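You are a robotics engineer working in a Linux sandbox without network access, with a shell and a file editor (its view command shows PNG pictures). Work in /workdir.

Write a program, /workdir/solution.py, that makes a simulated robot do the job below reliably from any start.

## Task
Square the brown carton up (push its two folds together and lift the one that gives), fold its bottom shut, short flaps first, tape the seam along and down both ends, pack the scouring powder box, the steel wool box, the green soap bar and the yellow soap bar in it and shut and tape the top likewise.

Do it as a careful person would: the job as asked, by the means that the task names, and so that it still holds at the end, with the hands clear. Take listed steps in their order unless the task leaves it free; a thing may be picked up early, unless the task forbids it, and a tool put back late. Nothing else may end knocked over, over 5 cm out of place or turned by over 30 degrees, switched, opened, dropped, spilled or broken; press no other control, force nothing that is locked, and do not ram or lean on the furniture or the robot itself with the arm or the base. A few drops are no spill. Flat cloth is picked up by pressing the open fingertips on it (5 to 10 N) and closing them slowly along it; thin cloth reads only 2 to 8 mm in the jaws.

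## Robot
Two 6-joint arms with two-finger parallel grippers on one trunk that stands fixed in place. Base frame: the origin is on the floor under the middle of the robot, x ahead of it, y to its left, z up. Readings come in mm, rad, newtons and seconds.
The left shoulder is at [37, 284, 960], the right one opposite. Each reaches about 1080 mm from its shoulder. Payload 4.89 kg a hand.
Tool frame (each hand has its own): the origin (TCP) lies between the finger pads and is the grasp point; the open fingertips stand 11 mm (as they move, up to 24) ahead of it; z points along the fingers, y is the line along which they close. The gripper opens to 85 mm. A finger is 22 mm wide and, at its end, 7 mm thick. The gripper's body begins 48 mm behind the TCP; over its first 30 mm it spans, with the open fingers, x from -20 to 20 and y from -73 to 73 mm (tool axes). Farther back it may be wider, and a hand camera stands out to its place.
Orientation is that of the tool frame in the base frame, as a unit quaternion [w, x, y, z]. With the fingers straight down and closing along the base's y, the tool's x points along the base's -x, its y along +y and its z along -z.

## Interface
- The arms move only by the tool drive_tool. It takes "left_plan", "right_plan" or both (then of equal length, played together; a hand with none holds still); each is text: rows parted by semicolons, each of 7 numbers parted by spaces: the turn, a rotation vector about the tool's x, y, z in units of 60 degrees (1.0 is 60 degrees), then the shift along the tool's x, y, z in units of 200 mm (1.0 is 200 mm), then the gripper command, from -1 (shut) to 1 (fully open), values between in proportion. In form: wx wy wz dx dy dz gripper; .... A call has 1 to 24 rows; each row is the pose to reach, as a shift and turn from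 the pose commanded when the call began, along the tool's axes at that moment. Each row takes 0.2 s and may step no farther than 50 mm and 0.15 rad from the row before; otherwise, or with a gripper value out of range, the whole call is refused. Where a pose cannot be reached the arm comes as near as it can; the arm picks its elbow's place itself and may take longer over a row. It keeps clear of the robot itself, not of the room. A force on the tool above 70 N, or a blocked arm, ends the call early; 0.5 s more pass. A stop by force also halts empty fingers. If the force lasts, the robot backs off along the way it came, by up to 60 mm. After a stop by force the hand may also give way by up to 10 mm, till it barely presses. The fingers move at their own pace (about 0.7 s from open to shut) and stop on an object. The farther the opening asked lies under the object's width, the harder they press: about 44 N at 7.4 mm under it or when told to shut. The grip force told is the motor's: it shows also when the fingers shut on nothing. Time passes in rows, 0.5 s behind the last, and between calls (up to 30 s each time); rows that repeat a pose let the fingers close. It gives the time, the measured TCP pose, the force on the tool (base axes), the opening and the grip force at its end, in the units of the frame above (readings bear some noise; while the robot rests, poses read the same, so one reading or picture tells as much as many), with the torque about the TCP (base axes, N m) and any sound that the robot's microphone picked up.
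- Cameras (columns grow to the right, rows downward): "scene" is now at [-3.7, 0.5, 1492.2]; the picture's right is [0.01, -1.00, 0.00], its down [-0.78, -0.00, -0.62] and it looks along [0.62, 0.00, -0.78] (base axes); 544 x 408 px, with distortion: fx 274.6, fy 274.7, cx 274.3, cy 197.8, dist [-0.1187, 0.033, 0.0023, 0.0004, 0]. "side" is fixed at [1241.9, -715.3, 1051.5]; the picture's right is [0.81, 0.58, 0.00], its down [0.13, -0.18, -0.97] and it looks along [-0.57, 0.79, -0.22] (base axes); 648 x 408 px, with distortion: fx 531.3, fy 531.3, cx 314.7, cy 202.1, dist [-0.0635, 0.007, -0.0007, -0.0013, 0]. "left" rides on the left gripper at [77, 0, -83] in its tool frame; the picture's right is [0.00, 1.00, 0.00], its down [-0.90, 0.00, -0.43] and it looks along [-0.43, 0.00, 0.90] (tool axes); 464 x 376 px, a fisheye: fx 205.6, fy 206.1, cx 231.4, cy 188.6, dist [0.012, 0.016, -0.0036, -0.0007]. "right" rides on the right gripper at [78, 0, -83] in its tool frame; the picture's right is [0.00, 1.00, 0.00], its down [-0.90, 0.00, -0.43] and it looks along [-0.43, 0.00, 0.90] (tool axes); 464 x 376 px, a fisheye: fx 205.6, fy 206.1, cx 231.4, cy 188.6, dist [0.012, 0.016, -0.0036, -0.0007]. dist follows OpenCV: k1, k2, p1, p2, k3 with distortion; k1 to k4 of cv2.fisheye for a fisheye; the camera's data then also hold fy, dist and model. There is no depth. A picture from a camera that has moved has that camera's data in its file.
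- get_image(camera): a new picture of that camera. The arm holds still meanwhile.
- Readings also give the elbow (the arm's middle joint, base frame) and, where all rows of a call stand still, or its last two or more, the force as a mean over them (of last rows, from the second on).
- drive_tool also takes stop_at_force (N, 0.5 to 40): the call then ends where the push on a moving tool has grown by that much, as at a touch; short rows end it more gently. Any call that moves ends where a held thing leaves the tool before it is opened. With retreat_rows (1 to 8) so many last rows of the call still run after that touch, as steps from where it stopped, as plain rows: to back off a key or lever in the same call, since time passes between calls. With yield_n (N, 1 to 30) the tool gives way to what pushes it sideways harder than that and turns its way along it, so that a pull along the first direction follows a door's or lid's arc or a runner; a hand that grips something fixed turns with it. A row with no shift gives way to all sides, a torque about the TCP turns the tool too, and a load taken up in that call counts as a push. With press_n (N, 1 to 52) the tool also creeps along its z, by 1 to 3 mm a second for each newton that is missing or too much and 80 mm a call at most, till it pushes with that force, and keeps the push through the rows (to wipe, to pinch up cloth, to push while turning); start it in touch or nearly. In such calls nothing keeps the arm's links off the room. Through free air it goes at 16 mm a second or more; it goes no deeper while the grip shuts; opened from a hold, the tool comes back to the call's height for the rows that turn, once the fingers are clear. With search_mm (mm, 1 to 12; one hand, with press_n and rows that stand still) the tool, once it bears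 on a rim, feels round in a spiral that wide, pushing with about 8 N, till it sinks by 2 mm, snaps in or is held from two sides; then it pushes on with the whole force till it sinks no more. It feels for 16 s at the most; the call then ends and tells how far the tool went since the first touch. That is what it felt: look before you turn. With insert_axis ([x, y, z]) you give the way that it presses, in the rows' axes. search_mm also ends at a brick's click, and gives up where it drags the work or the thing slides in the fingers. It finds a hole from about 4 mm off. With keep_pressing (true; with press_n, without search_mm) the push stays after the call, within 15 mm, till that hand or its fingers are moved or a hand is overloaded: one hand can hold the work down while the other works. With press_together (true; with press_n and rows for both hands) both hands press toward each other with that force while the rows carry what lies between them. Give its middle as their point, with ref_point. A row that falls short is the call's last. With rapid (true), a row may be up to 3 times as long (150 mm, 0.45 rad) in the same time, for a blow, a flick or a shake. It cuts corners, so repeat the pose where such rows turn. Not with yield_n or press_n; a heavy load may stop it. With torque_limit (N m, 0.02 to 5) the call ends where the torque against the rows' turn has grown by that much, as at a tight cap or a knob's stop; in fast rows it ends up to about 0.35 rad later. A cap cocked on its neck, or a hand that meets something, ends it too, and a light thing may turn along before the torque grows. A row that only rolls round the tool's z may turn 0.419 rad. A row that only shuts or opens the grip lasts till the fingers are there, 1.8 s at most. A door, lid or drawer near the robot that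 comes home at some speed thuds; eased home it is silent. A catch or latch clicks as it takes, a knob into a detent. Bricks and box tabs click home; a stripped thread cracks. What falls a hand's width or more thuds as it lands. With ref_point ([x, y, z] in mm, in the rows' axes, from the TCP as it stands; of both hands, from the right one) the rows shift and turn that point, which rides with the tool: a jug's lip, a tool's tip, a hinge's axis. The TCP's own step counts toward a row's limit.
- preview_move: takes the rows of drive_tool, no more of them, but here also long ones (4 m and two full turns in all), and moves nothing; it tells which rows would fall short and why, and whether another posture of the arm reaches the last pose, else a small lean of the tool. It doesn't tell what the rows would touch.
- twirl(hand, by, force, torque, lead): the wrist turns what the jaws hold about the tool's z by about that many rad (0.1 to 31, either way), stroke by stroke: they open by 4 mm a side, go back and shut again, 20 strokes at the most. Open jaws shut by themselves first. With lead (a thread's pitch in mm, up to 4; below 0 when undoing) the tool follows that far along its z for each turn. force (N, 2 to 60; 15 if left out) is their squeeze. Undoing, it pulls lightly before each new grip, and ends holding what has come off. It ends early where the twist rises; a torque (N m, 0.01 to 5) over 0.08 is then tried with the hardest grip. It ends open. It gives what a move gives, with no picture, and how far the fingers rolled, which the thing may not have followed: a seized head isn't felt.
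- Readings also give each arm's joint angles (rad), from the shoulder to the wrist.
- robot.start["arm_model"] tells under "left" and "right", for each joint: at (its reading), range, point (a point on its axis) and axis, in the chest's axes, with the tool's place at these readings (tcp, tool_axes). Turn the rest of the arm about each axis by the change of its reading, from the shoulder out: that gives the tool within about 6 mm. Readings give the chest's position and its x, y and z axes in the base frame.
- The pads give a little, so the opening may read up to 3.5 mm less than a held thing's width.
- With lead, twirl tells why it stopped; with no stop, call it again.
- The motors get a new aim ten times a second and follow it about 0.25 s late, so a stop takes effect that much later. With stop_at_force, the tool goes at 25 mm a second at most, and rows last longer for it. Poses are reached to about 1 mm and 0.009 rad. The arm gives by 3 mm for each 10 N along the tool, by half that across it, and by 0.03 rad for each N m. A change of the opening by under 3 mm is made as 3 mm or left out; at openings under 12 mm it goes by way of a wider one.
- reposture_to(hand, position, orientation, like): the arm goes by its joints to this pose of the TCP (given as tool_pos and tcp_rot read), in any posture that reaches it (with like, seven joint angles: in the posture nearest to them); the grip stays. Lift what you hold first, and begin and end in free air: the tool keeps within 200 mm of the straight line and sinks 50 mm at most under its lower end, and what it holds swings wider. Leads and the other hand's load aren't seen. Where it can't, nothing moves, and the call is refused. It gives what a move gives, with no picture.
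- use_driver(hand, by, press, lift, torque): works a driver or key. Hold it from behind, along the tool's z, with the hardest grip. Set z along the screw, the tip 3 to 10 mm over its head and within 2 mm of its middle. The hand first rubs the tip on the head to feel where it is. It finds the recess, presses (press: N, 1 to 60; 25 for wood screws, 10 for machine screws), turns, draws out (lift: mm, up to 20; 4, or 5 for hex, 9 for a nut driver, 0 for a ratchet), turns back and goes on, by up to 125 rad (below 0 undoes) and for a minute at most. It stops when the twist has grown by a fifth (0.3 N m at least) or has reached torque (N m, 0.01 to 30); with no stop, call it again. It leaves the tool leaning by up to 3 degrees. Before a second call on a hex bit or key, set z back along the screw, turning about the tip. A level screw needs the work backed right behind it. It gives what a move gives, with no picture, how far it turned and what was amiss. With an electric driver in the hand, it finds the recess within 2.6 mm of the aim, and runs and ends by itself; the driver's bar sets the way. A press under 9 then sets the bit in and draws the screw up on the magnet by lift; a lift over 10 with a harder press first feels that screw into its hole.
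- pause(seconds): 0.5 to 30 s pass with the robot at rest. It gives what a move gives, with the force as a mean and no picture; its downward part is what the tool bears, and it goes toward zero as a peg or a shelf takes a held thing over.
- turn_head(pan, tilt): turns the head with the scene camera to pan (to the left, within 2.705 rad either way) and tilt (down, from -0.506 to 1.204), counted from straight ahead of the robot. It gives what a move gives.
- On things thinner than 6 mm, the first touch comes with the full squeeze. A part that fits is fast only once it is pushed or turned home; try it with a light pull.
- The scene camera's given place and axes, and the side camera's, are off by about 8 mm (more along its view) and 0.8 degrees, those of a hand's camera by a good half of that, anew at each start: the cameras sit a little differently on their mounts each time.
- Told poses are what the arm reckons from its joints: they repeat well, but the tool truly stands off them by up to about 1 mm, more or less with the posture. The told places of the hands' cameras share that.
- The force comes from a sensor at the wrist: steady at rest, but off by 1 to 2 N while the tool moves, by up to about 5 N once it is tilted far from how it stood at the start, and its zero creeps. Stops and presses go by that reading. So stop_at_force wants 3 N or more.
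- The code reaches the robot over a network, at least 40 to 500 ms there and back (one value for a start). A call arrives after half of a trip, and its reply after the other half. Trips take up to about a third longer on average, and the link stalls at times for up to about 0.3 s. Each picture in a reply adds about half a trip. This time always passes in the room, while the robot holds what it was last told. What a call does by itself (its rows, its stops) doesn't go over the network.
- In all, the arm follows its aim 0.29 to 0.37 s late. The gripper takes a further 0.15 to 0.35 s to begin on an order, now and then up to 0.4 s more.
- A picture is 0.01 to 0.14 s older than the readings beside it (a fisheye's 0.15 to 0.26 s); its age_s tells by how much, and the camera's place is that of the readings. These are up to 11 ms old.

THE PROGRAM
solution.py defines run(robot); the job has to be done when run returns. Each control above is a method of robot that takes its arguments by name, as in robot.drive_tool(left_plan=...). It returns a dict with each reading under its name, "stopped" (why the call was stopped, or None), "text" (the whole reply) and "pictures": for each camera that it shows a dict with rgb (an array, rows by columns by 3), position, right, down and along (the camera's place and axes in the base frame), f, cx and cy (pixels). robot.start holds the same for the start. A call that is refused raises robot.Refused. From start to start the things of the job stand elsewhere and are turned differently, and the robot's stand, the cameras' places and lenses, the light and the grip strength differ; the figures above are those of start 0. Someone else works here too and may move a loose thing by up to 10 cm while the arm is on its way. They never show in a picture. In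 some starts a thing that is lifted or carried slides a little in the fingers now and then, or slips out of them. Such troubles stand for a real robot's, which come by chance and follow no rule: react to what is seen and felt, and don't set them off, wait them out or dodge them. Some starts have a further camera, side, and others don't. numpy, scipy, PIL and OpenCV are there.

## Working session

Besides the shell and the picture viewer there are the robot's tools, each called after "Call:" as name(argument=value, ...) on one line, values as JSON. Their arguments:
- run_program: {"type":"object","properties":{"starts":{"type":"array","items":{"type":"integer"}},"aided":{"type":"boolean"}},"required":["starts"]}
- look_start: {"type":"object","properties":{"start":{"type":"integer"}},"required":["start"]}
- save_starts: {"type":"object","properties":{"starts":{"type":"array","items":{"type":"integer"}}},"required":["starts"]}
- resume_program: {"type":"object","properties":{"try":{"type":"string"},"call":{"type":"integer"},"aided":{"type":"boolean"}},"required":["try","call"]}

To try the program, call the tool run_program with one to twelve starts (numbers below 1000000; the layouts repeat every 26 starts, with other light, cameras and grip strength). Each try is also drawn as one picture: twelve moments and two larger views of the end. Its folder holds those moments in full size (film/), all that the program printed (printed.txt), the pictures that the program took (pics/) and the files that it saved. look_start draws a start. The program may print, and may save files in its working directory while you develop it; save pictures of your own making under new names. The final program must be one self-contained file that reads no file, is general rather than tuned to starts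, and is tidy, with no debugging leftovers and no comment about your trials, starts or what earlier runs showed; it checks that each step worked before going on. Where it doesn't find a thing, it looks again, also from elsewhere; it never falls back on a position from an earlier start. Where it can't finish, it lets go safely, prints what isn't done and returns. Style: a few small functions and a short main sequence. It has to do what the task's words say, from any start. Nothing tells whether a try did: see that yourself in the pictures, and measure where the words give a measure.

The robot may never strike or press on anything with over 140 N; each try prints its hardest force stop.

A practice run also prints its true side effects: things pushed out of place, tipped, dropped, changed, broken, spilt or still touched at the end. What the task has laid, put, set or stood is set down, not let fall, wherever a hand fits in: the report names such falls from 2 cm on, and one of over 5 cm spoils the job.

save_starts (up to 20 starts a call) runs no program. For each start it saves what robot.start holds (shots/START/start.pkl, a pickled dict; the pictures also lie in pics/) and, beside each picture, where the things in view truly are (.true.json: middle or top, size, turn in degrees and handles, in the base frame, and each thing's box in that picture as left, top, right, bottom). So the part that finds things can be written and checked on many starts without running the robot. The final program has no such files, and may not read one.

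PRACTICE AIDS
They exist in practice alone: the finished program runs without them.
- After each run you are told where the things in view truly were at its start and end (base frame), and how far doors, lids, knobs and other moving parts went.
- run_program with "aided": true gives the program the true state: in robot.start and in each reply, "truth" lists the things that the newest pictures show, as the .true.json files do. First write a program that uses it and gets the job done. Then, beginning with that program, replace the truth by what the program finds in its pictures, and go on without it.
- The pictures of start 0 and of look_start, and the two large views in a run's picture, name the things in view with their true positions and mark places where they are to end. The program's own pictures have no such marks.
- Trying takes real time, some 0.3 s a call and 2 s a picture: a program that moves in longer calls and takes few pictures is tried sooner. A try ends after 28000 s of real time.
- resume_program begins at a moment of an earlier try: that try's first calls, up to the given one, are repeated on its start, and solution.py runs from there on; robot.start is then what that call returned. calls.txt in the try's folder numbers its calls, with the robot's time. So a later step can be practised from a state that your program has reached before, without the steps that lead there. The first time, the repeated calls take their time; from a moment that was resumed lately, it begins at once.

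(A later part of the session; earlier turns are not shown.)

```bash
cd /workdir && cat src/f_poses.py src/g_plan.py src/h_look.py
```

```text
# ---------------------------------------------------------------- how the hands stand in each step
#
# A stance is a tool pose with an opening. A beat holds the stances of the hands at one moment.
# Squaring is told in the frame of fold A: the folds A, B and C lie at x = 0, 220 and 370.
# Folding and taping are told in the frame of the rim: between the long flaps' creases, x along the seam.

GRASP = shift(-42, -19, 29) @ turn(Y, -30) @ pose((0, 0, 0), -Z, X)
GUN_LOAD = np.c_[at(inv(GRASP), [(36, 7, 29), (120, -40, 29), (-90, -19, 29), (-135, -19, 29)]), [58, 40, 22, 22]]


def leaning(toward, angle):
    """Where the fingers point when the hand leans toward a side."""
    return -Z * cosd(angle) - toward * sind(angle)


def tips_on(place, normal, z, x, opening):
    """The stance in which both fingertips just touch a surface."""
    T = pose(place, z, x)
    return shift(11 * abs(T[:3, 0] @ normal) * normal) @ T @ shift(0, 0, -ahead(opening)), opening


def pressing(place, toward, lean, opening):
    return tips_on(place, Z, leaning(toward, lean), toward, opening)


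def behind_fold(lean, off=0):
    return pose((-3 - off, 0, 1.5 + 22 * sind(lean)), leaning(-X, lean), -X) @ shift(11, 0, -ahead(40)), 40


def against_fold(x, z, lean=0):
    return pose((x, 0, z), leaning(-X, lean), X) @ shift(11, 0, 10 - ahead(40)), 40


def lifting_fold(angle, ease=0):
    """Follows fold C when the end wall has risen by an angle, pushing it toward fold A."""
    fold = np.array([220 + 150 * cosd(angle), 150 * sind(angle)])
    x, z = fold + unit(fold) * (ease + np.interp(angle, [7, 12, 20, 40, 90], [-19, -13, -8, -3, 3]))
    return against_fold(x, z + np.interp(angle, [30, 90], [4.5, -0.5]), np.degrees(np.arctan2(*fold[::-1])) - 3)


def pushing_wall(angle):
    reach, rise = (150, -4) if angle < 90 else (135, 14 - 4 * cosd(angle))
    return against_fold(220 + reach * cosd(angle) + 4 * sind(angle), reach * sind(angle) + rise,
                        np.interp(angle, [35, 70], [-25, 0]))


def pinning_flap(y=-110, z=4):
    return pressing((150, y, z), -Y, 42, 40)


def on_flap(outward, angle, reach):
    """A point of the outer face of the flap on one side, and that face's normal."""
    crease = outward * (112, 77, 0) - 4 * abs(outward[0]) * Z
    normal = outward * cosd(angle) + Z * sind(angle)
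    return crease + reach * (Z * cosd(angle) - outward * sind(angle)) + 2 * normal, normal


def folding(outward, angle, reach, opening):
    return tips_on(*on_flap(outward, angle, reach), leaning(outward, 35), outward, opening)


def folding_short_flaps(angle):
    """The left hand pushes the near flap; the open right hand hooks the far one with the inside of a finger."""
    near, opening = folding(-X, angle + 0.4 * max(angle - 60, 0), 34, 60)
    far = pose(on_flap(X, angle, 34)[0], leaning(X, np.interp(angle, [0, 60], [10, 0])), -Y)
    return {L: (shift(-22 * Y) @ near, opening), R: (shift(-22 * Y) @ far @ shift(0, 42.5, -ahead(85)), 85)}


def spanning_flaps(z=-2):
    return pressing((0, -22, z), -Y, 0, 85)


def pinching_flap(angle):
    return turn(X, angle, (0, 77, 0)) @ pose((-97, 77, 55), leaning(-X, 55), -X), 40


def straddling_seam(z=2):
    return pressing((-65, 0, z), -X, 20, 75)


def beside_seam(z=2):
    return pressing((0, 52, z), Y, 40, 60)


def rolling(x, z, pitch):
    """The gun stands over the seam with its roller's axis at x, z and its head pitched down."""
    return pose((x, 0, z), -Y, (cosd(pitch), 0, -sind(pitch))) @ shift(-ROLLER) @ GRASP, 0


def hugging(normal, aside, swing, cone):
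    """Both fingertips on a wall, in the carton's own frame; the hand lies on a cone round the wall's normal."""
    z = -normal * cosd(cone) + (Z * cosd(swing) + np.cross(normal, Z) * sind(swing)) * sind(cone)
    return tips_on(normal * OUTSIDE + aside * abs(np.cross(normal, Z)), normal, z, normal, 40)


HUGS = {tuple(normal): np.array([[hugging(normal, aside, swing, cone)[0] for swing in range(0, 360, 12)
                                  for cone in (35, 48, 60, 68)] for aside in (-35, 0, 35)])
        for normal in (X, -X, Y, -Y)}
FLAT_TOUCHES = [pressing((220, 0, 13), toward, lean, 85) for toward in (X, -X) for lean in (0, 15, 30)]
GUN_TOUCHES = [pressing(HUB + out * toward, toward, lean, opening) for out, opening in ((10, 55), (25, 44), (36, 30))
               for toward in (at(turn(Z, angle), X) for angle in range(40, 200, 10)) for lean in (30, 40, 48, 55)]
SQUARING = ([{L: behind_fold(0), R: against_fold(385, 12)}, {L: behind_fold(27), R: lifting_fold(86)}]
            + [{L: pinning_flap(), R: pushing_wall(angle)} for angle in (30, 80, 135)])
FOLDING = ([folding_short_flaps(angle) for angle in (-25, 90)]
           + [{L: stance, R: spanning_flaps()} for stance in (pinching_flap(0), pinching_flap(55), folding(Y, 10, 55, 60))]
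           + [{L: folding(Y, 90, 55, 60), R: stance} for stance in (spanning_flaps(100), folding(-Y, -25, 55, 40))]
           + [{L: straddling_seam(60), R: folding(-Y, 90, 55, 40)}])
TAPING = ([{L: straddling_seam(), R: rolling(*place)} for place in ((140, -55, 93), (126, 20, 93), (60, 12, 90))]
          + [{L: beside_seam(), R: rolling(*place)} for place in ((0, 12, 75), (-132, 3, 30), (-122, -55, 25), (-170, -40, 54))])


# ---------------------------------------------------------------- choosing places and holds


def levels(rows, z):
    """Level frames at a height for rows of x, y and yaw."""
    return np.array([level(x, y, z, yaw) for x, y, yaw in rows])


def least(margins):
    """A soft minimum, so that the second tightest margin counts too."""
    return -12 * np.logaddexp.reduce(np.array(margins) / -12)


def ease(bot, side, poses, opening, without=(), load=()):
    """The spare reach and room, in mm, for an array of tool poses. Only the fingers may come down to table and tray."""
    joints, margin = joints_for(side, poses)
    near = margin > -30
    centres, radii = body(side, joints[near], opening, load)
    margin[near] = least([margin[near], clearance((centres, radii), bot.obstacles('table', 'tray', *without)),
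                          clearance((centres[:, 8:], radii[8:]), bot.solids['table'] + bot.solids['tray'])])
    return margin


def ease_along(bot, side, poses, opening, without=()):
    """The same for ways of the tool; the first axis of poses runs along them."""
    jerk = abs(np.diff(joints_for(side, poses)[0], axis=0)).max((0, -1))
    return np.minimum(ease(bot, side, poses, opening, without).min(0), 200 * (1.4 - jerk))


def beat_margins(bot, frames, beats, without=()):
    margins = []
    for beat in beats:
        stances = [(side, frames @ T, opening, GUN_LOAD if opening == 0 else ()) for side, (T, opening) in beat.items()]
        margins += [ease(bot, side, poses, opening, without, load) for side, poses, opening, load in stances]
        margins.append(separation(*(body(side, joints_for(side, poses)[0], opening, load)
                                    for side, poses, opening, load in stances)) + 10)
    return margins


def stand_margins(bot, frames, faces, footing, without):
    """How far a thing's faces keep from other things, and how far its footing lies within the table."""
    def placed(frames, points):
        return points @ np.swapaxes(frames[:, :3, :3], 1, 2) + frames[:, None, :3, 3]

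    edges = edge_points(faces, [6] * sum(map(len, faces)))[0]
    feet = placed(inv(bot.frame('table')) @ frames, footing)
    pillars = [(frame, low - 100 * Z, high + 100 * Z) for frame, low, high in bot.obstacles('table', *without)]
    return [clearance((placed(frames, edges), 0), pillars), (np.divide(TABLE, 2) - abs(feet))[..., :2].min((1, 2))]


def best_place(bot, margins, guess):
    """The level frame near a guess that leaves the widest margins."""
    row = np.array([*guess[:2, 3], yaw_of(guess)])
    _, best = search(lambda rows: least(margins(levels(rows, bot.table))) - norm((rows - row) * (1, 1, 3), axis=1) / 40,
                     row, (60, 60, 25), 8)
    return levels([best], bot.table)[0]


def squaring_place(bot):
    def margins(frames):
        outline = [plate((0, -127, 4), 370 * X, 254 * Y), plate((-25, -30, 4), 432 * X, 60 * Y)]
        return (beat_margins(bot, frames, SQUARING, ['flat carton'])
                + stand_margins(bot, frames, outline, plate((0, -115, 0), 200 * X, 180 * Y), ['flat carton']))

    return best_place(bot, margins, bot.frame('flat carton'))


def working_place(bot, rim):
    """Where the carton can be shut and taped, its rim being at a height."""
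    def margins(frames):
        return (beat_margins(bot, frames @ shift(rim * Z), FOLDING + TAPING, ['carton', 'gun'])
                + stand_margins(bot, frames, [rectangle(228, 158, 4)], rectangle(228, 158), ['carton']))

    return best_place(bot, margins, level(*bot.frame('carton')[:3, 3], -25))


def best_touch(bot, name, way, touches):
    """The hand and the stance with which a thing can be slid along a way; a wide stance steers it best."""
    poses, openings = map(np.array, zip(*touches))
    sides = bot.free_hands()
    margins = np.array([ease_along(bot, side, np.array(way)[:, None] @ poses, 60, [name]) for side in sides])
    hand, touch = divmod(np.argmax(np.minimum(margins, 12) + margins / 50 + openings / 5), len(touches))
    return sides[hand], touches[touch]


def gun_place(bot):
    """Where the right hand can take the gun up: where it lies, or else a place that it can be slid to."""
    def grasp_margins(frames):
        return [ease(bot, R, frames @ shift(up * Z) @ GRASP, 50, ['gun']) for up in (0, 40)]

    def margins(frames):
        room, footing = stand_margins(bot, frames, block(*COVERS['gun'][0]) + HANDLE, rectangle(160, 60), ['gun'])
        return [*(np.maximum(margin, margin / 4) for margin in grasp_margins(frames)),
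                ease(bot, side, frames @ touch, opening, ['gun']), room - 25, footing]

    start = bot.frame('gun')
    side, (touch, opening) = best_touch(bot, 'gun', [start, start], GUN_TOUCHES)
    return start if np.min(grasp_margins(start[None])) > 3 else best_place(bot, margins, start)


def carry_way(start, goal, extent, table, steps):
    return [rested(between(start, goal, share), extent, table + 10) for share in np.linspace(0, 1, steps)]


def hug_margins(bot, side, wall, frames, extent, judge):
    """How well an arm takes each hug of a wall, with its hand's body clear of the carton."""
    hugs, hand = HUGS[tuple(wall)], hand_spheres(40)[8:]
    own = clearance((hand[:, :3] @ np.swapaxes(hugs[..., :3, :3], 2, 3) + hugs[..., None, :3, 3], hand[:, 3]),
                    [(np.eye(4), *extent)])
    return np.minimum(judge(bot, side, np.array(frames)[:, None, None] @ hugs, 40, ['carton']), own + 15)


def best_hug(bot, start, goal, extent):
    """The best way for both hands to carry the carton between them: its margin and each hand's wall and pose."""
    way, options = np.array(carry_way(start, goal, extent, bot.table, 5)), [(-1000, None)]
    passage = stand_margins(bot, way[1:-1], block(*extent), np.eye(3), ['carton'])[0].min()
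    for normal in (X, -X, Y, -Y):
        if (abs(way[:, 2, :3] @ normal) < 0.3).all() and (way[:, 1, :3] @ normal > 0).all():
            walls = {L: normal, R: -normal}
            margins = {side: hug_margins(bot, side, wall, [start @ shift(25 * wall), *way, goal @ shift(25 * wall)],
                                         extent, ease_along) for side, wall in walls.items()}
            options += [(min(passage, *(margins[side][i].max() for side in walls)),
                         {side: (wall, HUGS[tuple(wall)][i, margins[side][i].argmax()]) for side, wall in walls.items()})
                        for i in range(3)]
    return max(options, key=lambda option: option[0])


def likely_carries(bot, stops, extent):
    """For each pair of resting frames, the margin of the best hug that suits both."""
    table = np.full((len(stops),) * 2, -1000.0)
    for normal in (X, -X, Y, -Y):
        apt = np.flatnonzero((abs(stops[:, 2, :3] @ normal) < 0.3) & (stops[:, 1, :3] @ normal > 0.2))
        hands = [hug_margins(bot, side, wall, stops[apt] @ shift(15 * wall), extent, ease)
                 for side, wall in ((L, normal), (R, -normal))]
        for i, left, right in zip(apt, *hands):
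            shared = np.minimum(np.minimum(left, hands[0]).max(2), np.minimum(right, hands[1]).max(2))
            table[i, apt] = np.maximum(table[i, apt], shared.max(1))
    return np.where(np.einsum('aij,bij->ab', stops[:, :3, :3], stops[:, :3, :3]) > 0.5, table, -1000)


def carry_plan(bot, start, goal, extent):
    """The frames in which to set the carton down on its way to the goal, that one included."""
    sides = [turn(X, angle) for angle in (0, 90, 180, 270)] + [turn(Y, angle) for angle in (90, 270)]
    rows = np.random.default_rng(0).normal([*(start + goal)[:2, 3] / 2, 0], (50, 50, 360), (900, 3))
    stops = np.array([rested(T @ sides[i % 6], extent, bot.table) for i, T in enumerate(levels(rows, 0))])
    free = np.min(stand_margins(bot, stops, block(*extent), np.vstack(block(*SHUT_BOX)), ['carton']), 0) > 15
    stops = np.array([start, goal, goal @ turn(Z, 180), *stops[free]])
    margins, tried = likely_carries(bot, stops, extent), set()
    while True:
        widths, paths, plans = margins[0], [[0, i] for i in range(len(stops))], []
        for carries in range(1, 5):
            plans += [(min(widths[end], 20) - 5 * carries, paths[end]) for end in (1, 2)]
            onward = np.minimum(widths[:, None], margins)
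            widths, paths = onward.max(0), [paths[a] + [b] for b, a in enumerate(onward.argmax(0))]
        path = max(plans)[1]
        untried = set(zip(path, path[1:])) - tried
        if not untried:
            return list(stops[path[1:]])
        for a, b in untried:
            margins[a, b] = min(margins[a, b], best_hug(bot, stops[a], stops[b], extent)[0])
        tried |= untried


# ---------------------------------------------------------------- looking

FINDERS = {'tray': (find_tray, 0.4), 'flat carton': (find_flat_carton, 0.45), 'gun': (find_gun, 0.5),
           **{name: (functools.partial(find_good, name), 0.6) for name in GOODS}}


def look_at(bot, side, target, distance, swing):
    """A picture of a target by a hand's camera, swung round by an angle from its shoulder's side."""
    if side not in bot.free_hands():
        return bot.look(side)
    home = unit((SHOULDER * MIRROR[side] - target) * (1, 1, 0))
    options = np.array(list(itertools.product(range(-60, 61, 20), range(-5, 56, 10), (0, 60, 120))))
    sights = [(leaning(at(turn(Z, swing + round_by), home), lean), distance + more) for round_by, lean, more in options]
    poses = np.array([pose(target - far * sight, sight, home) @ turn(Y, 13) @ shift(-HAND_CAMERA) for sight, far in sights])
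    joints, slack = joints_for(side, poses)
    margins = np.minimum(np.minimum(slack, bot.room(side, joints)), 45)
    bot.travel(side, poses[np.argmax(margins - abs(options - (0, 30, 0)) @ (0.1, 0.2, 0.1))],
               None if side in bot.loads else 85)
    bot.idle.add(side)
    return bot.look(side)


def views(bot, sides, target, distance):
    """Gives pictures of a target by the hands' cameras, each time from elsewhere."""
    for swing in (0, 35, -35):
        yield [look_at(bot, side, target, distance + 2 * abs(swing), swing) for side in sides]


def middle(bot, name):
    frame, low, high = bot.solids[name][0]
    return at(frame, np.add(low, high) / 2)


def locate(bot, names, distance):
    """Finds things anew, round the places where they were last."""
    target = middle(bot, names[0])
    for pictures in views(bot, [bot.free_hands()[0 if target[1] > 0 else -1]], target, distance):
        found = {name: FINDERS[name][0](pictures, bot.table, middle(bot, name), 200) for name in names}
        for name, (score, frame) in found.items():
            if score > FINDERS[name][1]:
                bot.note(name, frame)
        names = [name for name in names if bot.frame(name) is not found[name][1]]
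        if not names:
            return
    raise Trouble(f'the {names[0]} is not to be seen')


def confirm(bot, name, *sides):
    """Looks from where the hands are whether a thing still lies where it was found."""
    find, needed = FINDERS[name]
    score, frame = find([bot.look(side) for side in sides], bot.table, middle(bot, name), 150)
    moved = gap(bot.frame(name), frame)[0]
    if score > needed:
        bot.note(name, frame)
    if score <= needed or moved > 15:
        raise Trouble(f'the {name} is no longer where it was')


def locate_carton(bot, corners=(90,), doubt=2, sides=(L, R)):
    """Finds the erected carton anew; gives the angle at its fold A, for which guesses and a doubt are given."""
    guess, *extent = bot.solids['carton'][0]
    for pictures in views(bot, sides, middle(bot, 'carton'), 400):
        score, frame, found = max((find_carton(pictures, bot.table, guess, extent, corner, (wide, doubt))
                                   for wide in (8, 45) for corner in corners), key=lambda result: result[0])
        if score > 0.52:
            outline = np.vstack(carton_faces(np.eye(4), extent, found))
            bot.note('carton', frame, [extent, (outline.min(0), outline.max(0))])
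            return found
    raise Trouble('the carton is not to be seen')


def feel_table(bot):
    """The height of the table, felt at a bare place."""
    places = at(bot.frame('table'), list(itertools.product(range(-560, 300, 30), range(-360, 130, 30), [0])))
    poses = np.array([pressing(place, -X, 15, 20)[0] for place in places])
    margins = np.array([np.minimum(ease(bot, side, poses, 20), clearance((places[:, None], 0), bot.obstacles('table')))
                        for side in (L, R)])
    hand, best = divmod(margins.argmax(), len(places))
    side = (L, R)[hand]
    bot.travel(side, shift(40 * Z) @ poses[best], 20)
    if not bot.move({side: shift(-40 * Z) @ poses[best]}, stop_at_force=4):
        raise Trouble('the table is not to be felt')
    height = bot.table + bot.aim[side][2, 3] - poses[best, 2, 3]
    bot.rise(side)
    bot.park(side)
    return height


def map_table(bot, pictures):
    table = find_table(pictures, bot.table)[1]
    leaflet = find_leaflet(pictures, table)[1]
    if table[:3, 1] @ leaflet[:3, 1] < 0:
        table = table @ turn(Z, 180)
    bot.note('clutter, wall and shelf', bot.note('table', table))
    bot.note('leaflet', leaflet @ turn(X, -25))
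    for name, (find, _) in FINDERS.items():
        near = (middle(bot, 'tray'), 150) if name in GOODS else (table[:3, 3], 600)
        bot.note(name, find(pictures[:1] if name == 'gun' else pictures, bot.table, *near)[1])


def survey(bot):
    bot.move({side: shift((1090 - bot.aim[side][2, 3]) * Z) @ bot.aim[side] for side in (L, R)})
    bot.move(PARKED)
    bot.robot.turn_head(pan=0, tilt=0.8)
    for side in (L, R):
        sights = [(Picture(bot.robot.start['pictures'][side]), tool_pose(bot.robot.start, side)), (bot.look(side), bot.tool(side))]
        bot.corrections[side] = max((camera_correction(*sight) for sight in sights), key=lambda result: result[0])[1]
    pictures = [bot.look(camera) for camera in ('scene', L, R)]
    map_table(bot, pictures)
    bot.table = feel_table(bot)
    map_table(bot, pictures)
```

```bash
cd /workdir && cat src/i_square.py src/j_seal.py
```

```text
# ---------------------------------------------------------------- sliding things, squaring and turning the carton


def take_stances(bot, frame, beat, up=0):
    """Takes the hands of a beat through free air to their stances, or to places above them."""
    for side, (T, opening) in beat.items():
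        bot.travel(side, shift(up * Z) @ frame @ T, opening)


def play(bot, frame, beats, **options):
    """Takes the hands through beats that are told in a frame."""
    return bot.move({side: [frame @ beat[side][0] for beat in beats] for side in beats[0]}, **options)


def press_down(bot, side, within, depth):
    """Lowers a hand till it touches, and then by a depth more."""
    if not bot.move({side: shift(-within * Z) @ bot.aim[side]}, stop_at_force=4):
        raise Trouble(f'the {side} hand found nothing to press on')
    bot.move({side: shift(-depth * Z) @ bot.aim[side]})


def slide(bot, name, goal, touches, distance):
    """Slides a thing over the table to a goal under two fingertips, and finds it anew."""
    way = [between(bot.frame(name), goal, share) for share in np.linspace(0, 1, 5)]
    side, (touch, opening) = best_touch(bot, name, way, touches)
    take_stances(bot, way[0], {side: (touch, opening)}, up=15)
    press_down(bot, side, 35, 5)
    depth = shift((bot.aim[side] - way[0] @ touch)[2, 3] * Z)
    bot.move({side: [depth @ frame @ touch for frame in way]}, pace=15)
    bot.rise(side, 20)
    locate(bot, [name], distance)


def lay_carton_ready(bot):
    locate(bot, ['tray', *GOODS], 330)
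    locate(bot, ['flat carton'], 400)
    goal = squaring_place(bot)
    for _ in range(3):
        if max(np.divide(gap(bot.frame('flat carton'), goal), (10, 3))) > 1:
            slide(bot, 'flat carton', goal, FLAT_TOUCHES, 400)


def bring_gun_in_reach(bot):
    locate(bot, ['gun'], 300)
    if bot.gun_home is None:
        bot.gun_home = bot.frame('gun')
    goal = gun_place(bot)
    if gap(bot.frame('gun'), goal)[0] > 10:
        slide(bot, 'gun', goal, GUN_TOUCHES, 300)


def open_carton(bot):
    """Pushes the two folds together and lifts the one that gives."""
    locate(bot, ['flat carton'], 400)
    frame = bot.frame('flat carton')
    start = {L: behind_fold(0, 9), R: against_fold(385, 11.5)}
    take_stances(bot, frame, start, up=22)
    if play(bot, frame, [start], stop_at_force=6):
        raise Trouble('the fingers did not come down beside the folds')
    play(bot, frame, [{L: behind_fold(0)}])
    if not play(bot, frame, [{R: against_fold(350, 11.5)}], stop_at_force=5):
        raise Trouble('the fingers missed the folds')
    felt = frame @ shift(((inv(frame) @ bot.aim[R])[0, 3] - 381) * X)
    play(bot, felt, [{R: against_fold(370 - push, z)} for push, z in ((6, 12), (12, 23), (25, 23))], pace=3, hold=2)
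    angles = (12, 16, 20, 25, 30, 40, 50, 60, 70, 78, 86)
    bot.move({L: [frame @ behind_fold(np.interp(angle, [40, 82], [0, 27]))[0] for angle in angles],
              R: [felt @ lifting_fold(angle)[0] for angle in angles]}, pace=20)
    play(bot, felt, [{R: lifting_fold(angle, ease)} for angle, ease in ((78, 8), (58, 25), (35, 35))], pace=30)
    bot.back_off(L, R)
    del bot.solids['flat carton']
    bot.note('carton', frame @ shift(180, 0, 79) @ LYING, [TUBE])


def square_carton(bot):
    """Pins a flap and leans the walls well past upright, till they stay square."""
    corner = locate_carton(bot, (30, 85), 12)
    for _ in range(3):
        frame = shift((bot.table - bot.frame('carton')[2, 3]) * Z) @ bot.frame('carton') @ inv(LYING)
        frame = frame @ shift((-110 - 77 * cosd(corner)) * X)
        take_stances(bot, frame, {L: pinning_flap(-160, 25)})
        take_stances(bot, frame @ shift(25 * X), {R: pushing_wall(corner)})
        play(bot, frame, [{L: pinning_flap(y, 10)} for y in (-145, -110)], pace=15)
        press_down(bot, L, 20, 6)
        for start in (corner, 80, 80):
            play(bot, frame, [{R: pushing_wall(angle)} for angle in np.linspace(start, 137, 15)], hold=9)
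            play(bot, frame, [{R: pushing_wall(angle)} for angle in (130, 120, 110, 103, *range(98, 73, -2))])
        bot.back_off(L, R)
        bot.note('carton', frame @ shift(110, 0, 79) @ LYING, [TUBE])
        corner = locate_carton(bot, (30, 85), 12)
        if corner > 86:
            return
    raise Trouble('the carton does not stay square')


def carry_carton(bot, goal):
    """Takes the carton between the fingertips of both hands and sets it down in another frame."""
    def hands(frames, out):
        return {side: [frame @ shift(out * wall) @ T for frame in frames] for side, (wall, T) in hugs.items()}

    start, *extent = bot.solids['carton'][0]
    margin, hugs = best_hug(bot, start, goal, extent)
    if margin < -10:
        raise Trouble('the hands cannot take the carton between them')
    for side, (T,) in hands([start], 25).items():
        bot.travel(side, T, 40)
    bot.move(hands([start], -2.5), pace=6, hold=2)
    bot.move(hands(carry_way(start, goal, extent, bot.table, 10), -2.5), pace=20)
    bot.move(hands([goal], -2.5), pace=4, hold=1)
    bot.move(hands([goal], 25), pace=8)
    bot.note('carton', goal, [extent])


def stand_carton(bot, attitude, rim):
    """Brings the carton to where it can be shut and taped, turned as given, its rim at a height."""
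    extent = bot.solids['carton'][0][1:]
    goal = rested(working_place(bot, rim) @ attitude, extent, bot.table)
    for stop in carry_plan(bot, bot.frame('carton'), goal, extent):
        carry_carton(bot, stop)
        locate_carton(bot)
        if max(np.divide(gap(bot.frame('carton'), stop), (20, 8))) > 1:
            raise Trouble('the carton did not come to stand where it was set')


# ---------------------------------------------------------------- folding and taping


def rim_frame(bot):
    """The frame of the carton's upper rim, with x pointing away from the robot."""
    frame = bot.frame('carton')
    return level(*frame[:3, 3] + 50.5 * Z, (yaw_of(frame) + 90) % 180 - 90)


def play_freely(bot, frame, beats, force=6):
    if play(bot, frame, beats, stop_at_force=force):
        raise Trouble('a hand met something where it should move freely')


def push_flap(bot, side, outward, start, opening):
    """Folds a long flap from outside and stays on it."""
    rim = rim_frame(bot)
    take_stances(bot, rim @ shift(25 * outward), {side: folding(outward, 0, 55, opening)})
    play(bot, rim, [{side: folding(outward, angle, 55, opening)} for angle in np.linspace(start, 96, 10)], pace=8, hold=2)


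def fold_flaps(bot):
    """Folds the short flaps and holds them down while the first long flap is folded over them."""
    locate_carton(bot)
    rim = rim_frame(bot)
    take_stances(bot, rim, folding_short_flaps(-25), up=65)
    play_freely(bot, rim, [folding_short_flaps(-25)])
    play(bot, rim, [folding_short_flaps(angle) for angle in np.linspace(-10, 97, 16)], hold=2)
    play(bot, rim, [{R: spanning_flaps(z)} for z in (-4, -7)], pace=5, hold=2)
    bot.back_off(L)
    take_stances(bot, rim @ shift(-45, 0, 20), {L: pinching_flap(0)})
    play_freely(bot, rim, [{L: pinching_flap(0), R: spanning_flaps(-7)}])
    if not 1 < bot.grip(L, 0) < 8:
        raise Trouble('the long flap is not between the fingers')
    play(bot, rim, [{L: pinching_flap(angle)} for angle in range(5, 56, 5)])
    bot.grip(L, 40)
    bot.move({L: rim @ shift(-50, 0, 10) @ pinching_flap(40)[0]})
    push_flap(bot, L, Y, 10, 60)
    bot.holding_down.add(L)
    bot.rise(R, 100)


def shut_flaps(bot, extent):
    """Folds the second long flap; the left hand then holds both long flaps down."""
    rim = rim_frame(bot)
    play(bot, rim, [{L: folding(Y, 100, 55, 60)}])
    push_flap(bot, R, -Y, 0, 40)
    bot.rise(L, 30)
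    bot.move({L: rim @ shift(8 * Y) @ straddling_seam(60)[0]}, {L: 75})
    play(bot, rim, [{L: straddling_seam(-4)}], pace=10, hold=2)
    bot.back_off(R)
    bot.note('carton', bot.frame('carton'), [extent])
    locate_carton(bot)


def take(bot, side, name, grasp, width, squeeze, spheres):
    """Lowers a hand onto a thing, grips it and lifts it."""
    frame = bot.frame(name)
    play_freely(bot, frame, [{side: (grasp, None)}])
    if abs(bot.grip(side, width - squeeze) - width) > 5:
        raise Trouble(f'the {name} is not between the fingers')
    bot.loads[side] = Load(name, frame, grasp, spheres)
    del bot.solids[name]
    bot.move({side: shift(50 * Z) @ bot.aim[side]}, pace=10)


def put_back(bot, side):
    """Sets what a hand holds down where it was taken."""
    name, frame, grasp, _ = bot.loads[side]
    bot.travel(side, shift(40 * Z) @ frame @ grasp)
    bot.move({side: shift(-10 * Z) @ frame @ grasp}, stop_at_force=8)
    del bot.loads[side]
    bot.grip(side, bot.width(side) + 25)
    bot.rise(side)
    bot.idle.add(side)
    bot.note(name, frame)


def take_gun(bot):
    bring_gun_in_reach(bot)
    take_stances(bot, bot.frame('gun'), {R: (GRASP, 50)}, up=50)
    confirm(bot, 'gun', R)
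    take_stances(bot, bot.frame('gun'), {R: (GRASP, 50)}, up=45)
    take(bot, R, 'gun', GRASP, 22, 22, GUN_LOAD)


def gun_in_hand(bot):
    """Where the gun sits in the fingers, as the pose of the tool in the gun's frame."""
    def grasp(slide, sag, droop):
        return inv(shift(slide, 0, sag) @ turn(Y, droop, GRASP[:3, 3])) @ GRASP

    picture = bot.look(R)
    score, numbers = best_fit([picture], lambda *numbers: [at(bot.tool(R) @ inv(grasp(*numbers)), f) for f in GUN],
                              np.zeros(3), (4, 2, 4), RED, pitch=4)
    log('   in hand', score, numbers)
    if score < 0.3:
        raise Trouble('the tape gun is not to be seen in the hand')
    return grasp(*numbers)


def roll(bot, poses, way, force, give):
    """Rolls the gun through poses, pressed along a way with a force; it gives by so many mm a newton."""
    bot.move({R: shift(-8 * way) @ poses[0]}, pace=15, hold=3)
    free, depth = bot.force(R), -3
    for T in poses:
        for _ in range(8):
            bot.move({R: shift(depth * way) @ T}, pace=12, hold=2)
            lack = force - (free - bot.force(R)) @ way
            depth += give * lack
            if lack < 0.15 * force:
                break
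        else:
            raise Trouble('the roller does not bear on the carton')


def tape_seam(bot):
    """Lays one strip up the far end, along the seam and down the near end, and cuts it there."""
    def gun(*places):
        return [rim @ rolling(*place)[0] @ inv(GRASP) @ grasp for place in places]

    rim, grasp = rim_frame(bot), GRASP
    if R not in bot.loads:
        take_gun(bot)
    play(bot, rim, [{L: straddling_seam(-8)}])
    bot.travel(R, *gun((150, -52, 93)))
    grasp, bot.sounds = gun_in_hand(bot), ''
    roll(bot, gun(*[(128, z, 93) for z in (-52, -37, -22, -7)]), -rim[:3, 0], 5.5, 1)
    bot.move({R: gun((126, 3, 93), (127, 15, 93), (118, 21, 93))}, pace=8)
    roll(bot, gun(*[(x, 14, 90) for x in (104, 82, 60)]), -Z, 8, 0.4)
    bot.back_off(L, by=40)
    play(bot, rim, [{L: beside_seam(30)}], openings={L: 60})
    play(bot, rim, [{L: beside_seam(-6)}], pace=15)
    roll(bot, gun(*[(x, 14, np.interp(x, [-104, 60], [50, 90])) for x in np.linspace(60, -104, 6)]), -Z, 8, 0.4)
    bot.move({R: gun((-112, 15, 50), (-125, 15, 40), (-132, 3, 30))}, pace=20)
    roll(bot, gun(*[(-128, z, 25) for z in (-9, -24, -39, -52)]), rim[:3, 0], 5.5, 0.8)
    for pitch in (40, 48, 52, 56, 60):
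        if 'snap' not in bot.sounds:
            bot.move({R: gun((-124, -52, pitch))})
    bot.move({R: gun((-170, -35, 54))}, pace=15)
    log('   sounds', bot.sounds.count('rip'), bot.sounds.count('snap'))
    bot.holding_down.clear()
    bot.back_off(L)
```

```bash
cd /workdir && cat src/k_pack.py src/z_main.py dev/main.py mk.py dev/world.py dev/l.sh
```

```text
# ---------------------------------------------------------------- packing

# The goods go in two stacks on the carton's middle line: distance along it, and height over the table.
SLOTS = dict(zip(GOODS, ((-48, 8), (54, 8), (-48, 46), (54, 44))))
WALLS = [((x, -95, -103), (x + 4, 95, 76)) for x in (-114, 110)] + [((-114, y, -103), (114, y + 4, 76)) for y in (-99, 95)]


def slot_of(bot, name):
    along, height = SLOTS[name]
    return rim_frame(bot) @ shift(along, 0, height - 103)


def best_grasp(bot, name, sides):
    """The hand and the grasp for a good, and whether it goes into its slot turned round."""
    options = list(itertools.product(range(-18, 19, 6), range(-35, 36, 5), (0, 180), (0, 180)))
    grasps = np.array([turn(Z, flip) @ shift(along, 0, 10) @ pressing((0, 0, 0), X, lean, 55)[0]
                       for along, lean, flip, _ in options])
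    turns = np.array([turn(Z, option[3]) for option in options])
    bot.note('walls', rim_frame(bot), WALLS)
    margins = [least([ease(bot, side, shift(up * Z) @ frame @ grasps, 65, [name, 'carton'])
                      for frame in (bot.frame(name), slot_of(bot, name) @ turns) for up in (0, 100, 200)])
               for side in sides]
    del bot.solids['walls']
    merits = np.minimum(margins, 12) + np.divide(margins, 4) - abs(np.array(options)) @ (0.15, 0.05, 0, 0)
    hand, best = divmod(merits.argmax(), len(options))
    log('   grasp', sides[hand], options[best], '%.0f' % margins[hand][best])
    return sides[hand], grasps[best], turns[best]


def pack(bot, name):
    length, width, height = GOODS[name][1]
    locate(bot, [name], 300)
    side, grasp, _ = best_grasp(bot, name, (L, R))
    take_stances(bot, bot.frame(name), {side: (grasp, width + 20)}, up=70)
    confirm(bot, name, side)
    side, grasp, turned = best_grasp(bot, name, [side])
    take_stances(bot, bot.frame(name), {side: (grasp, width + 20)}, up=45)
    spheres = np.c_[at(inv(grasp), [(x * (length / 2 - 22), 0, height / 2) for x in (-1, 1)]), [35, 35]]
    take(bot, side, name, grasp, width, 2.5, spheres)
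    over = shift((205 - SLOTS[name][1]) * Z)
    bot.travel(side, over @ slot_of(bot, name) @ turned @ grasp)
    locate_carton(bot, sides=[side])
    goal = slot_of(bot, name) @ turned @ grasp
    bot.move({side: over @ goal})
    bot.move({side: shift(-15 * Z) @ goal}, stop_at_force=4)
    log('   set at %.1f' % (bot.aim[side] - goal)[2, 3])
    if gap(bot.aim[side], goal)[0] > 12:
        raise Trouble(f'the {name} does not go down into the carton')
    del bot.loads[side]
    bot.grip(side, width + 9)
    bot.move({side: over @ goal}, pace=25)
    bot.idle.add(side)
    bot.look(side)


def return_gun(bot):
    """Slides the tape gun back to where it lay at first."""
    locate(bot, ['gun'], 300)
    for _ in range(3):
        distance, angle = gap(bot.frame('gun'), bot.gun_home)
        log('   gun from home %.0f %.0f' % (distance, angle))
        if distance < 35 and angle < 20:
            return
        slide(bot, 'gun', between(bot.gun_home, bot.frame('gun'), min(20 / distance, 10 / (angle + 1))), GUN_TOUCHES, 300)
    raise Trouble('the tape gun is not back in its place')


# ---------------------------------------------------------------- the job

STEPS = [('look round', survey),
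         ('lay the flat carton ready', lay_carton_ready),
         ('draw the tape gun nearer', bring_gun_in_reach),
         ('open the carton', open_carton),
         ('square the carton up', square_carton),
         ('turn its bottom up', stand_carton, UPSIDE_DOWN, 177),
         ('bring the tape gun in reach', bring_gun_in_reach),
         ('fold the bottom flaps', fold_flaps),
         ('shut the bottom', shut_flaps, OPEN_BOX),
         ('tape the bottom', tape_seam),
         ('put the tape gun down', put_back, R),
         ('turn the carton upright', stand_carton, np.eye(4), 103),
         *[('pack the ' + name, pack, name) for name in GOODS],
         ('bring the tape gun in reach again', bring_gun_in_reach),
         ('fold the top flaps', fold_flaps),
         ('shut the top', shut_flaps, SHUT_BOX),
         ('tape the top', tape_seam),
         ('put the tape gun down again', put_back, R),
         ('slide the tape gun back', return_gun),
         ('clear the hands', Bot.park, L, R)]


def withdraw(bot):
    """Draws the hands back from their work, except one that holds flaps down."""
    for side in {L, R} - bot.idle - bot.holding_down:
        with contextlib.suppress(Trouble):
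            if side not in bot.loads:
                bot.grip(side, np.clip(bot.width(side) + 8, 40, 85))
            bot.back_off(side, by=25)
            bot.rise(side, max(0, bot.table + 230 - bot.aim[side][2, 3]))
        bot.idle.add(side)


def perform(bot, step, *arguments):
    """Does a step, and tries it again where it does not work."""
    for _ in range(3):
        try:
            return step(bot, *arguments)
        except Trouble as trouble:
            log('   RETRY', bot.robot.n, step.__name__, trouble, loud=True)
            withdraw(bot)
    return step(bot, *arguments)


def run(robot):
    bot = Bot(robot)
    for name, step, *arguments in STEPS:
        step(bot, *arguments)
import base64, traceback
class NP(pickle.Pickler): pass
def xy(F): return '(%.0f %.0f %.1f)' % (F[0, 3], F[1, 3], yaw_of(F))
def true_carton():
    g = lambda n: TRUTH.get('brown carton' + n)
    f, b, l, r = (g(n) for n in ('', ' back wall', ' left wall', ' right wall'))
    cs = [np.add(p['centre'], q['centre']) / 2 for p, q in ((f, b), (l, r)) if p and q]
    return np.mean(cs, 0) if cs else None, (l or r or {}).get('now')
def angles():
    return ' '.join('%s=%.0f' % (''.join(w[:2] for w in n.split()[2:4]), t['now']) for n, t in sorted(TRUTH.items()) if 'now' in t and abs(t['now']) > 2 and 'flap' in n)
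def log(*a, loud=False):
    msg = ' '.join(map(str, a)); SPY[0].log.write(msg + '\n'); SPY[0].log.flush()
    if loud or VERBOSE[0]: _print(msg)
SPY = [None]
def wrap_finder(name, f):
    def g(*a):
        sc, F = f(*a); e = ''
        t = TRUTH.get({'tray': 'blue tray', 'gun': 'red tape gun', 'flat carton': 'brown carton'}.get(name, name))
        if t:
            D = inv(level(*t['centre'], t['yaw']) @ shift(-110 * (name == 'flat carton'), 0, 0)) @ F
            e = 'e(%.0f %.0f %.1f)' % (D[0, 3], D[1, 3], (yaw_of(D) + 45) % 90 - 45)
        log('   find', name, '%.2f' % sc, xy(F), e); return sc, F
    return g
for _n in FINDERS: FINDERS[_n] = (wrap_finder(_n, FINDERS[_n][0]),) + FINDERS[_n][1:]
_fc = find_carton
def find_carton(*a):
    r = _fc(*a); c, an = true_carton()
    pickle.dump(([(p.data, p.eye) for p in a[0]], a[1:], r, dict(TRUTH)), open('carton_%03d.pkl' % SPY[0].n, 'wb'))
    log('   carton %.2f' % r[0], r[1][:3, 3], 'corner %.1f' % r[2], an, 'e', None if c is None else r[1][:3, 3] - c, angles()); return r
def frozen(bot): return {**{a: b for a, b in bot.__dict__.items() if a not in ('robot', 'reply')}, 'loads': {a: tuple(b) for a, b in bot.loads.items()}}
def run(robot):
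    bot = Bot(Spy(robot)); SPY[0] = bot.robot
    if STATE: bot.__dict__.update(pickle.loads(base64.b64decode(STATE))); bot.robot.n = bot.calls; bot.loads = {a: Load(*b) for a, b in bot.loads.items()}
    for k, (name, step, *arguments) in enumerate(STEPS):
        if k < FIRST: continue
        bot.calls = bot.robot.n
        pickle.dump(frozen(bot), open('state_%d.pkl' % k, 'wb'))
        log('STEP', k, name, 'call', bot.calls, 't=%.0f' % bot.reply['time'])
        if k > LAST: return
        try: PERFORM(bot, step, *arguments)
        except Trouble as t:
            log('FAILED step', k, name, 'call', bot.robot.n, t, traceback.format_exc().splitlines()[-5].strip()[:100], loud=True); return
    log('ALL DONE t=%.0f' % bot.reply['time'], loud=True)
    bot.calls = bot.robot.n
    pickle.dump(frozen(bot), open('state_%d.pkl' % len(STEPS), 'wb'))
PERFORM = globals().get('perform') or (lambda bot, step, *a: step(bot, *a))
#!/usr/bin/env python3
# usage: mk.py [-v] [last] [run first]
import sys,glob,base64,pickle,py_compile
a=[x for x in sys.argv[1:] if x!='-v']; last=int(a[0]) if a else 99; st=''; first=0
if len(a)>1:
    d=sorted(glob.glob(f'/workdir/runs/{a[1]}*'))[0]; first=int(a[2]); b=open(f'{d}/state_{first}.pkl','rb').read(); st=base64.b64encode(b).decode(); print('resume',d.split('/')[-1],'call',pickle.loads(b)['calls'])
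s=''.join(open(f).read() for f in sorted(glob.glob('/workdir/src/*.py'))+['/workdir/dev/dbg.py','/workdir/dev/main.py'])
open('/workdir/solution.py','w').write(s+f'FIRST,LAST,STATE={first},{last},{st!r}\nVERBOSE[0]={"-v" in sys.argv}\n'); py_compile.compile('/workdir/solution.py',doraise=True)
exec(open('/workdir/dev/dv.py').read())
W=pickle.load(open('/workdir/tmp/worlds.pkl','rb'))
class Fake:
    def __init__(s,i): s.start=start(i)
def world(i):
    w=dict(W[i]); T=truth(i); bot=Bot(Fake(i)); tb=w['table']; z=tb[2,3]
    if (inv(tb)@w['leaflet'])[1,1]<0: tb=tb@turn(Z,180)
    p=at(inv(tb),w['tray'][:3,3])[:2]-(152-600,236-400)
    if norm(p)>45: tb=tb@shift(*p,0)
    w['table']=tb; bot.table=z
    for n,F in (('table',tb),('clutter, wall and shelf',tb),('leaflet',w['leaflet']@turn(X,-25)),('tray',w['tray']),('gun',w['gun']),('flat carton',w['flat'])): bot.note(n,F)
    g=GUNS.get(i) or ('red tape gun' in T and (*T['red tape gun']['centre'][:2],T['red tape gun']['yaw']))
    if g: bot.note('gun',level(g[0],g[1],z,yaw_of(w['gun'])+(g[2]-yaw_of(w['gun'])+45)%90-45))
    for n,(_,s) in GOODS.items():
        t=T[n]; bot.note(n,level(*t['centre'][:2],z+4,t['yaw']+90))
    return bot,w
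def xy(F): return '(%4.0f %4.0f %4.0f)'%(F[0,3],F[1,3],yaw_of(F))
def names(beats,tag=''):
    out=[]
    for k,b in enumerate(beats):
        for s in b: out+=[f'{tag}{k}{s[0]}{x}' for x in('reach','obst','tab')]
        if len(b)==2: out.append(f'{tag}{k}sep')
    return out
def tight(m,nm,k=5):
    m=np.array(m)[:,0]; return ' '.join('%s=%.0f'%(nm[j],m[j]) for j in np.argsort(m)[:k])
GUNS={6:(1106,3,83),8:(1068,193,97),11:(1098,89,105),14:(1047,-74,79),15:(1090,196,112),21:(1100,-64,78),1:(1152,-357,38)}
def face(K): k=abs(K[2,:3]).argmax(); return 'uvw'[k]+'-+'[int(K[2,k]>0)]
def desc(K): return '%s(%.0f %.0f %.0f)'%(face(K),K[0,3],K[1,3],(np.degrees(np.arctan2(*K[1::-1,0 if abs(K[2,0])<.5 else 2]))+90)%180-90)
def why(bot,s,T,o,without=(),load=(),lim=35):
    j,sl=joints_for(s,T); c,r=body(s,j,o,load); out='sl%.0f'%sl
    for n,so in bot.solids.items():
        if n in without: continue
        d=clearance((c[:,None],r[:,None]),so); d[:8]+=100*(n in('table','tray'))
        if d.min()<lim: out+=' %s:%.0f#%d'%(n[:8],d.min(),d.argmin())
    return out
def state(run,k):
    bot=Bot(Fake(0)); bot.__dict__.update(pickle.load(open(sorted(glob.glob(f'/workdir/runs/{run}*'))[0]+f'/state_{k}.pkl','rb'))); bot.loads={a:Load(*b) for a,b in bot.loads.items()}; return bot
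#!/bin/bash
# l.sh run [from-pattern] : compact log
f=$(ls -d /workdir/runs/$1* | head -1)/log.txt
awk "/${2:-.}/{p=1} p" $f | grep -v " look " | sed -e 's/  */ /g' -e 's/\[ /[/g' -e 's/stopped in row.*held thing left.*/LEFT/' | sed -e 's/| l- \[[^]]*\] F\[[^ ]* [^ ]* \([^]]*\)\] w[0-9g]*/L\1/' | cut -c1-${3:-230}
```

```bash
cd /workdir && cat dev/dbg.py && ./mk.py 15 047 12
```

```text
# ---- development aids (not part of the final program)
import pickle, time
np.set_printoptions(precision=1, suppress=True, linewidth=200)
TRUTH = {}
VERBOSE = [True]
class Spy:
    def __init__(self, robot):
        self.r = robot; self.start = robot.start; self.Refused = robot.Refused; self.n = 0; self.log = open('log.txt', 'w'); self.note(robot.start)
    def note(self, r):
        if 'pictures' not in r or not r['pictures']: TRUTH.clear()
        for t in r.get('truth') or []: TRUTH[t['name']] = t
    def __getattr__(self, name):
        def call(**k):
            r = getattr(self.r, name)(**k); self.n += 1; self.note(r)
            if name == 'get_image':
                pickle.dump({a: b for a, b in r.items()}, open('look_%03d_%s.pkl' % (self.n, k['camera']), 'wb'))
                self.log.write('#%d look %s\n' % (self.n, k['camera']))
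            if name == 'drive_tool':
                msg = '#%d t=%.0f' % (self.n, r['time'])
                for s in ('left', 'right'):
                    if s + '_plan' in k or np.linalg.norm(r[s + '_wrist_force']) > 5:
                        msg += ' | %s%s %s F%s w%.0f%s' % (s[0], k.get(s + '_plan', '').count(';') + 1 if s + '_plan' in k else '-', np.round(r[s + '_tool_pos']).astype(int), np.array(r[s + '_wrist_force']), r[s + '_gripper_width'], 'g%.0f' % r[s + '_gripper_force'] if r[s + '_gripper_force'] > 3 else '')
                st = r['stopped'] or ''
                msg += ' ' + ('touch' if 'was asked' in st else st[:90]) + ' ' + r.get('heard', '') + ''.join(' %s: %s' % (a[:25], str(b)[:150]) for a, b in r.items() if 'out of reach' in a)
                self.log.write(msg + '\n')
                if VERBOSE[0]: _print(msg)
            self.log.flush()
            return r
        return call
_print = print
def state(bot, cams=('side',), show=('brown carton',)):
    TRUTH.clear()
    for c in cams: bot.robot.get_image(camera=c)
    out = []
    for n, t in sorted(TRUTH.items()):
        if 'now' in t and abs(t['now']) > 0.5: out.append('%s=%.0f' % (''.join(w[:2] for w in n.split()[2:4]), t['now']))
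        elif n in show: out.append('%s %s y%s t%s' % (n[-10:], t['centre'], t['yaw'], t['tilt']))
    print('   STATE', ' '.join(out))
def floor(bot, z):
    bot.table = z; bot.solids['table'] = [(shift(0, 0, z), (200, -2000, -500), (2000, 2000, 0))]
def heading(az, tilt): return np.array([sind(tilt) * cosd(az), sind(tilt) * sind(az), -cosd(tilt)])

resume 047_start0 call 252
```

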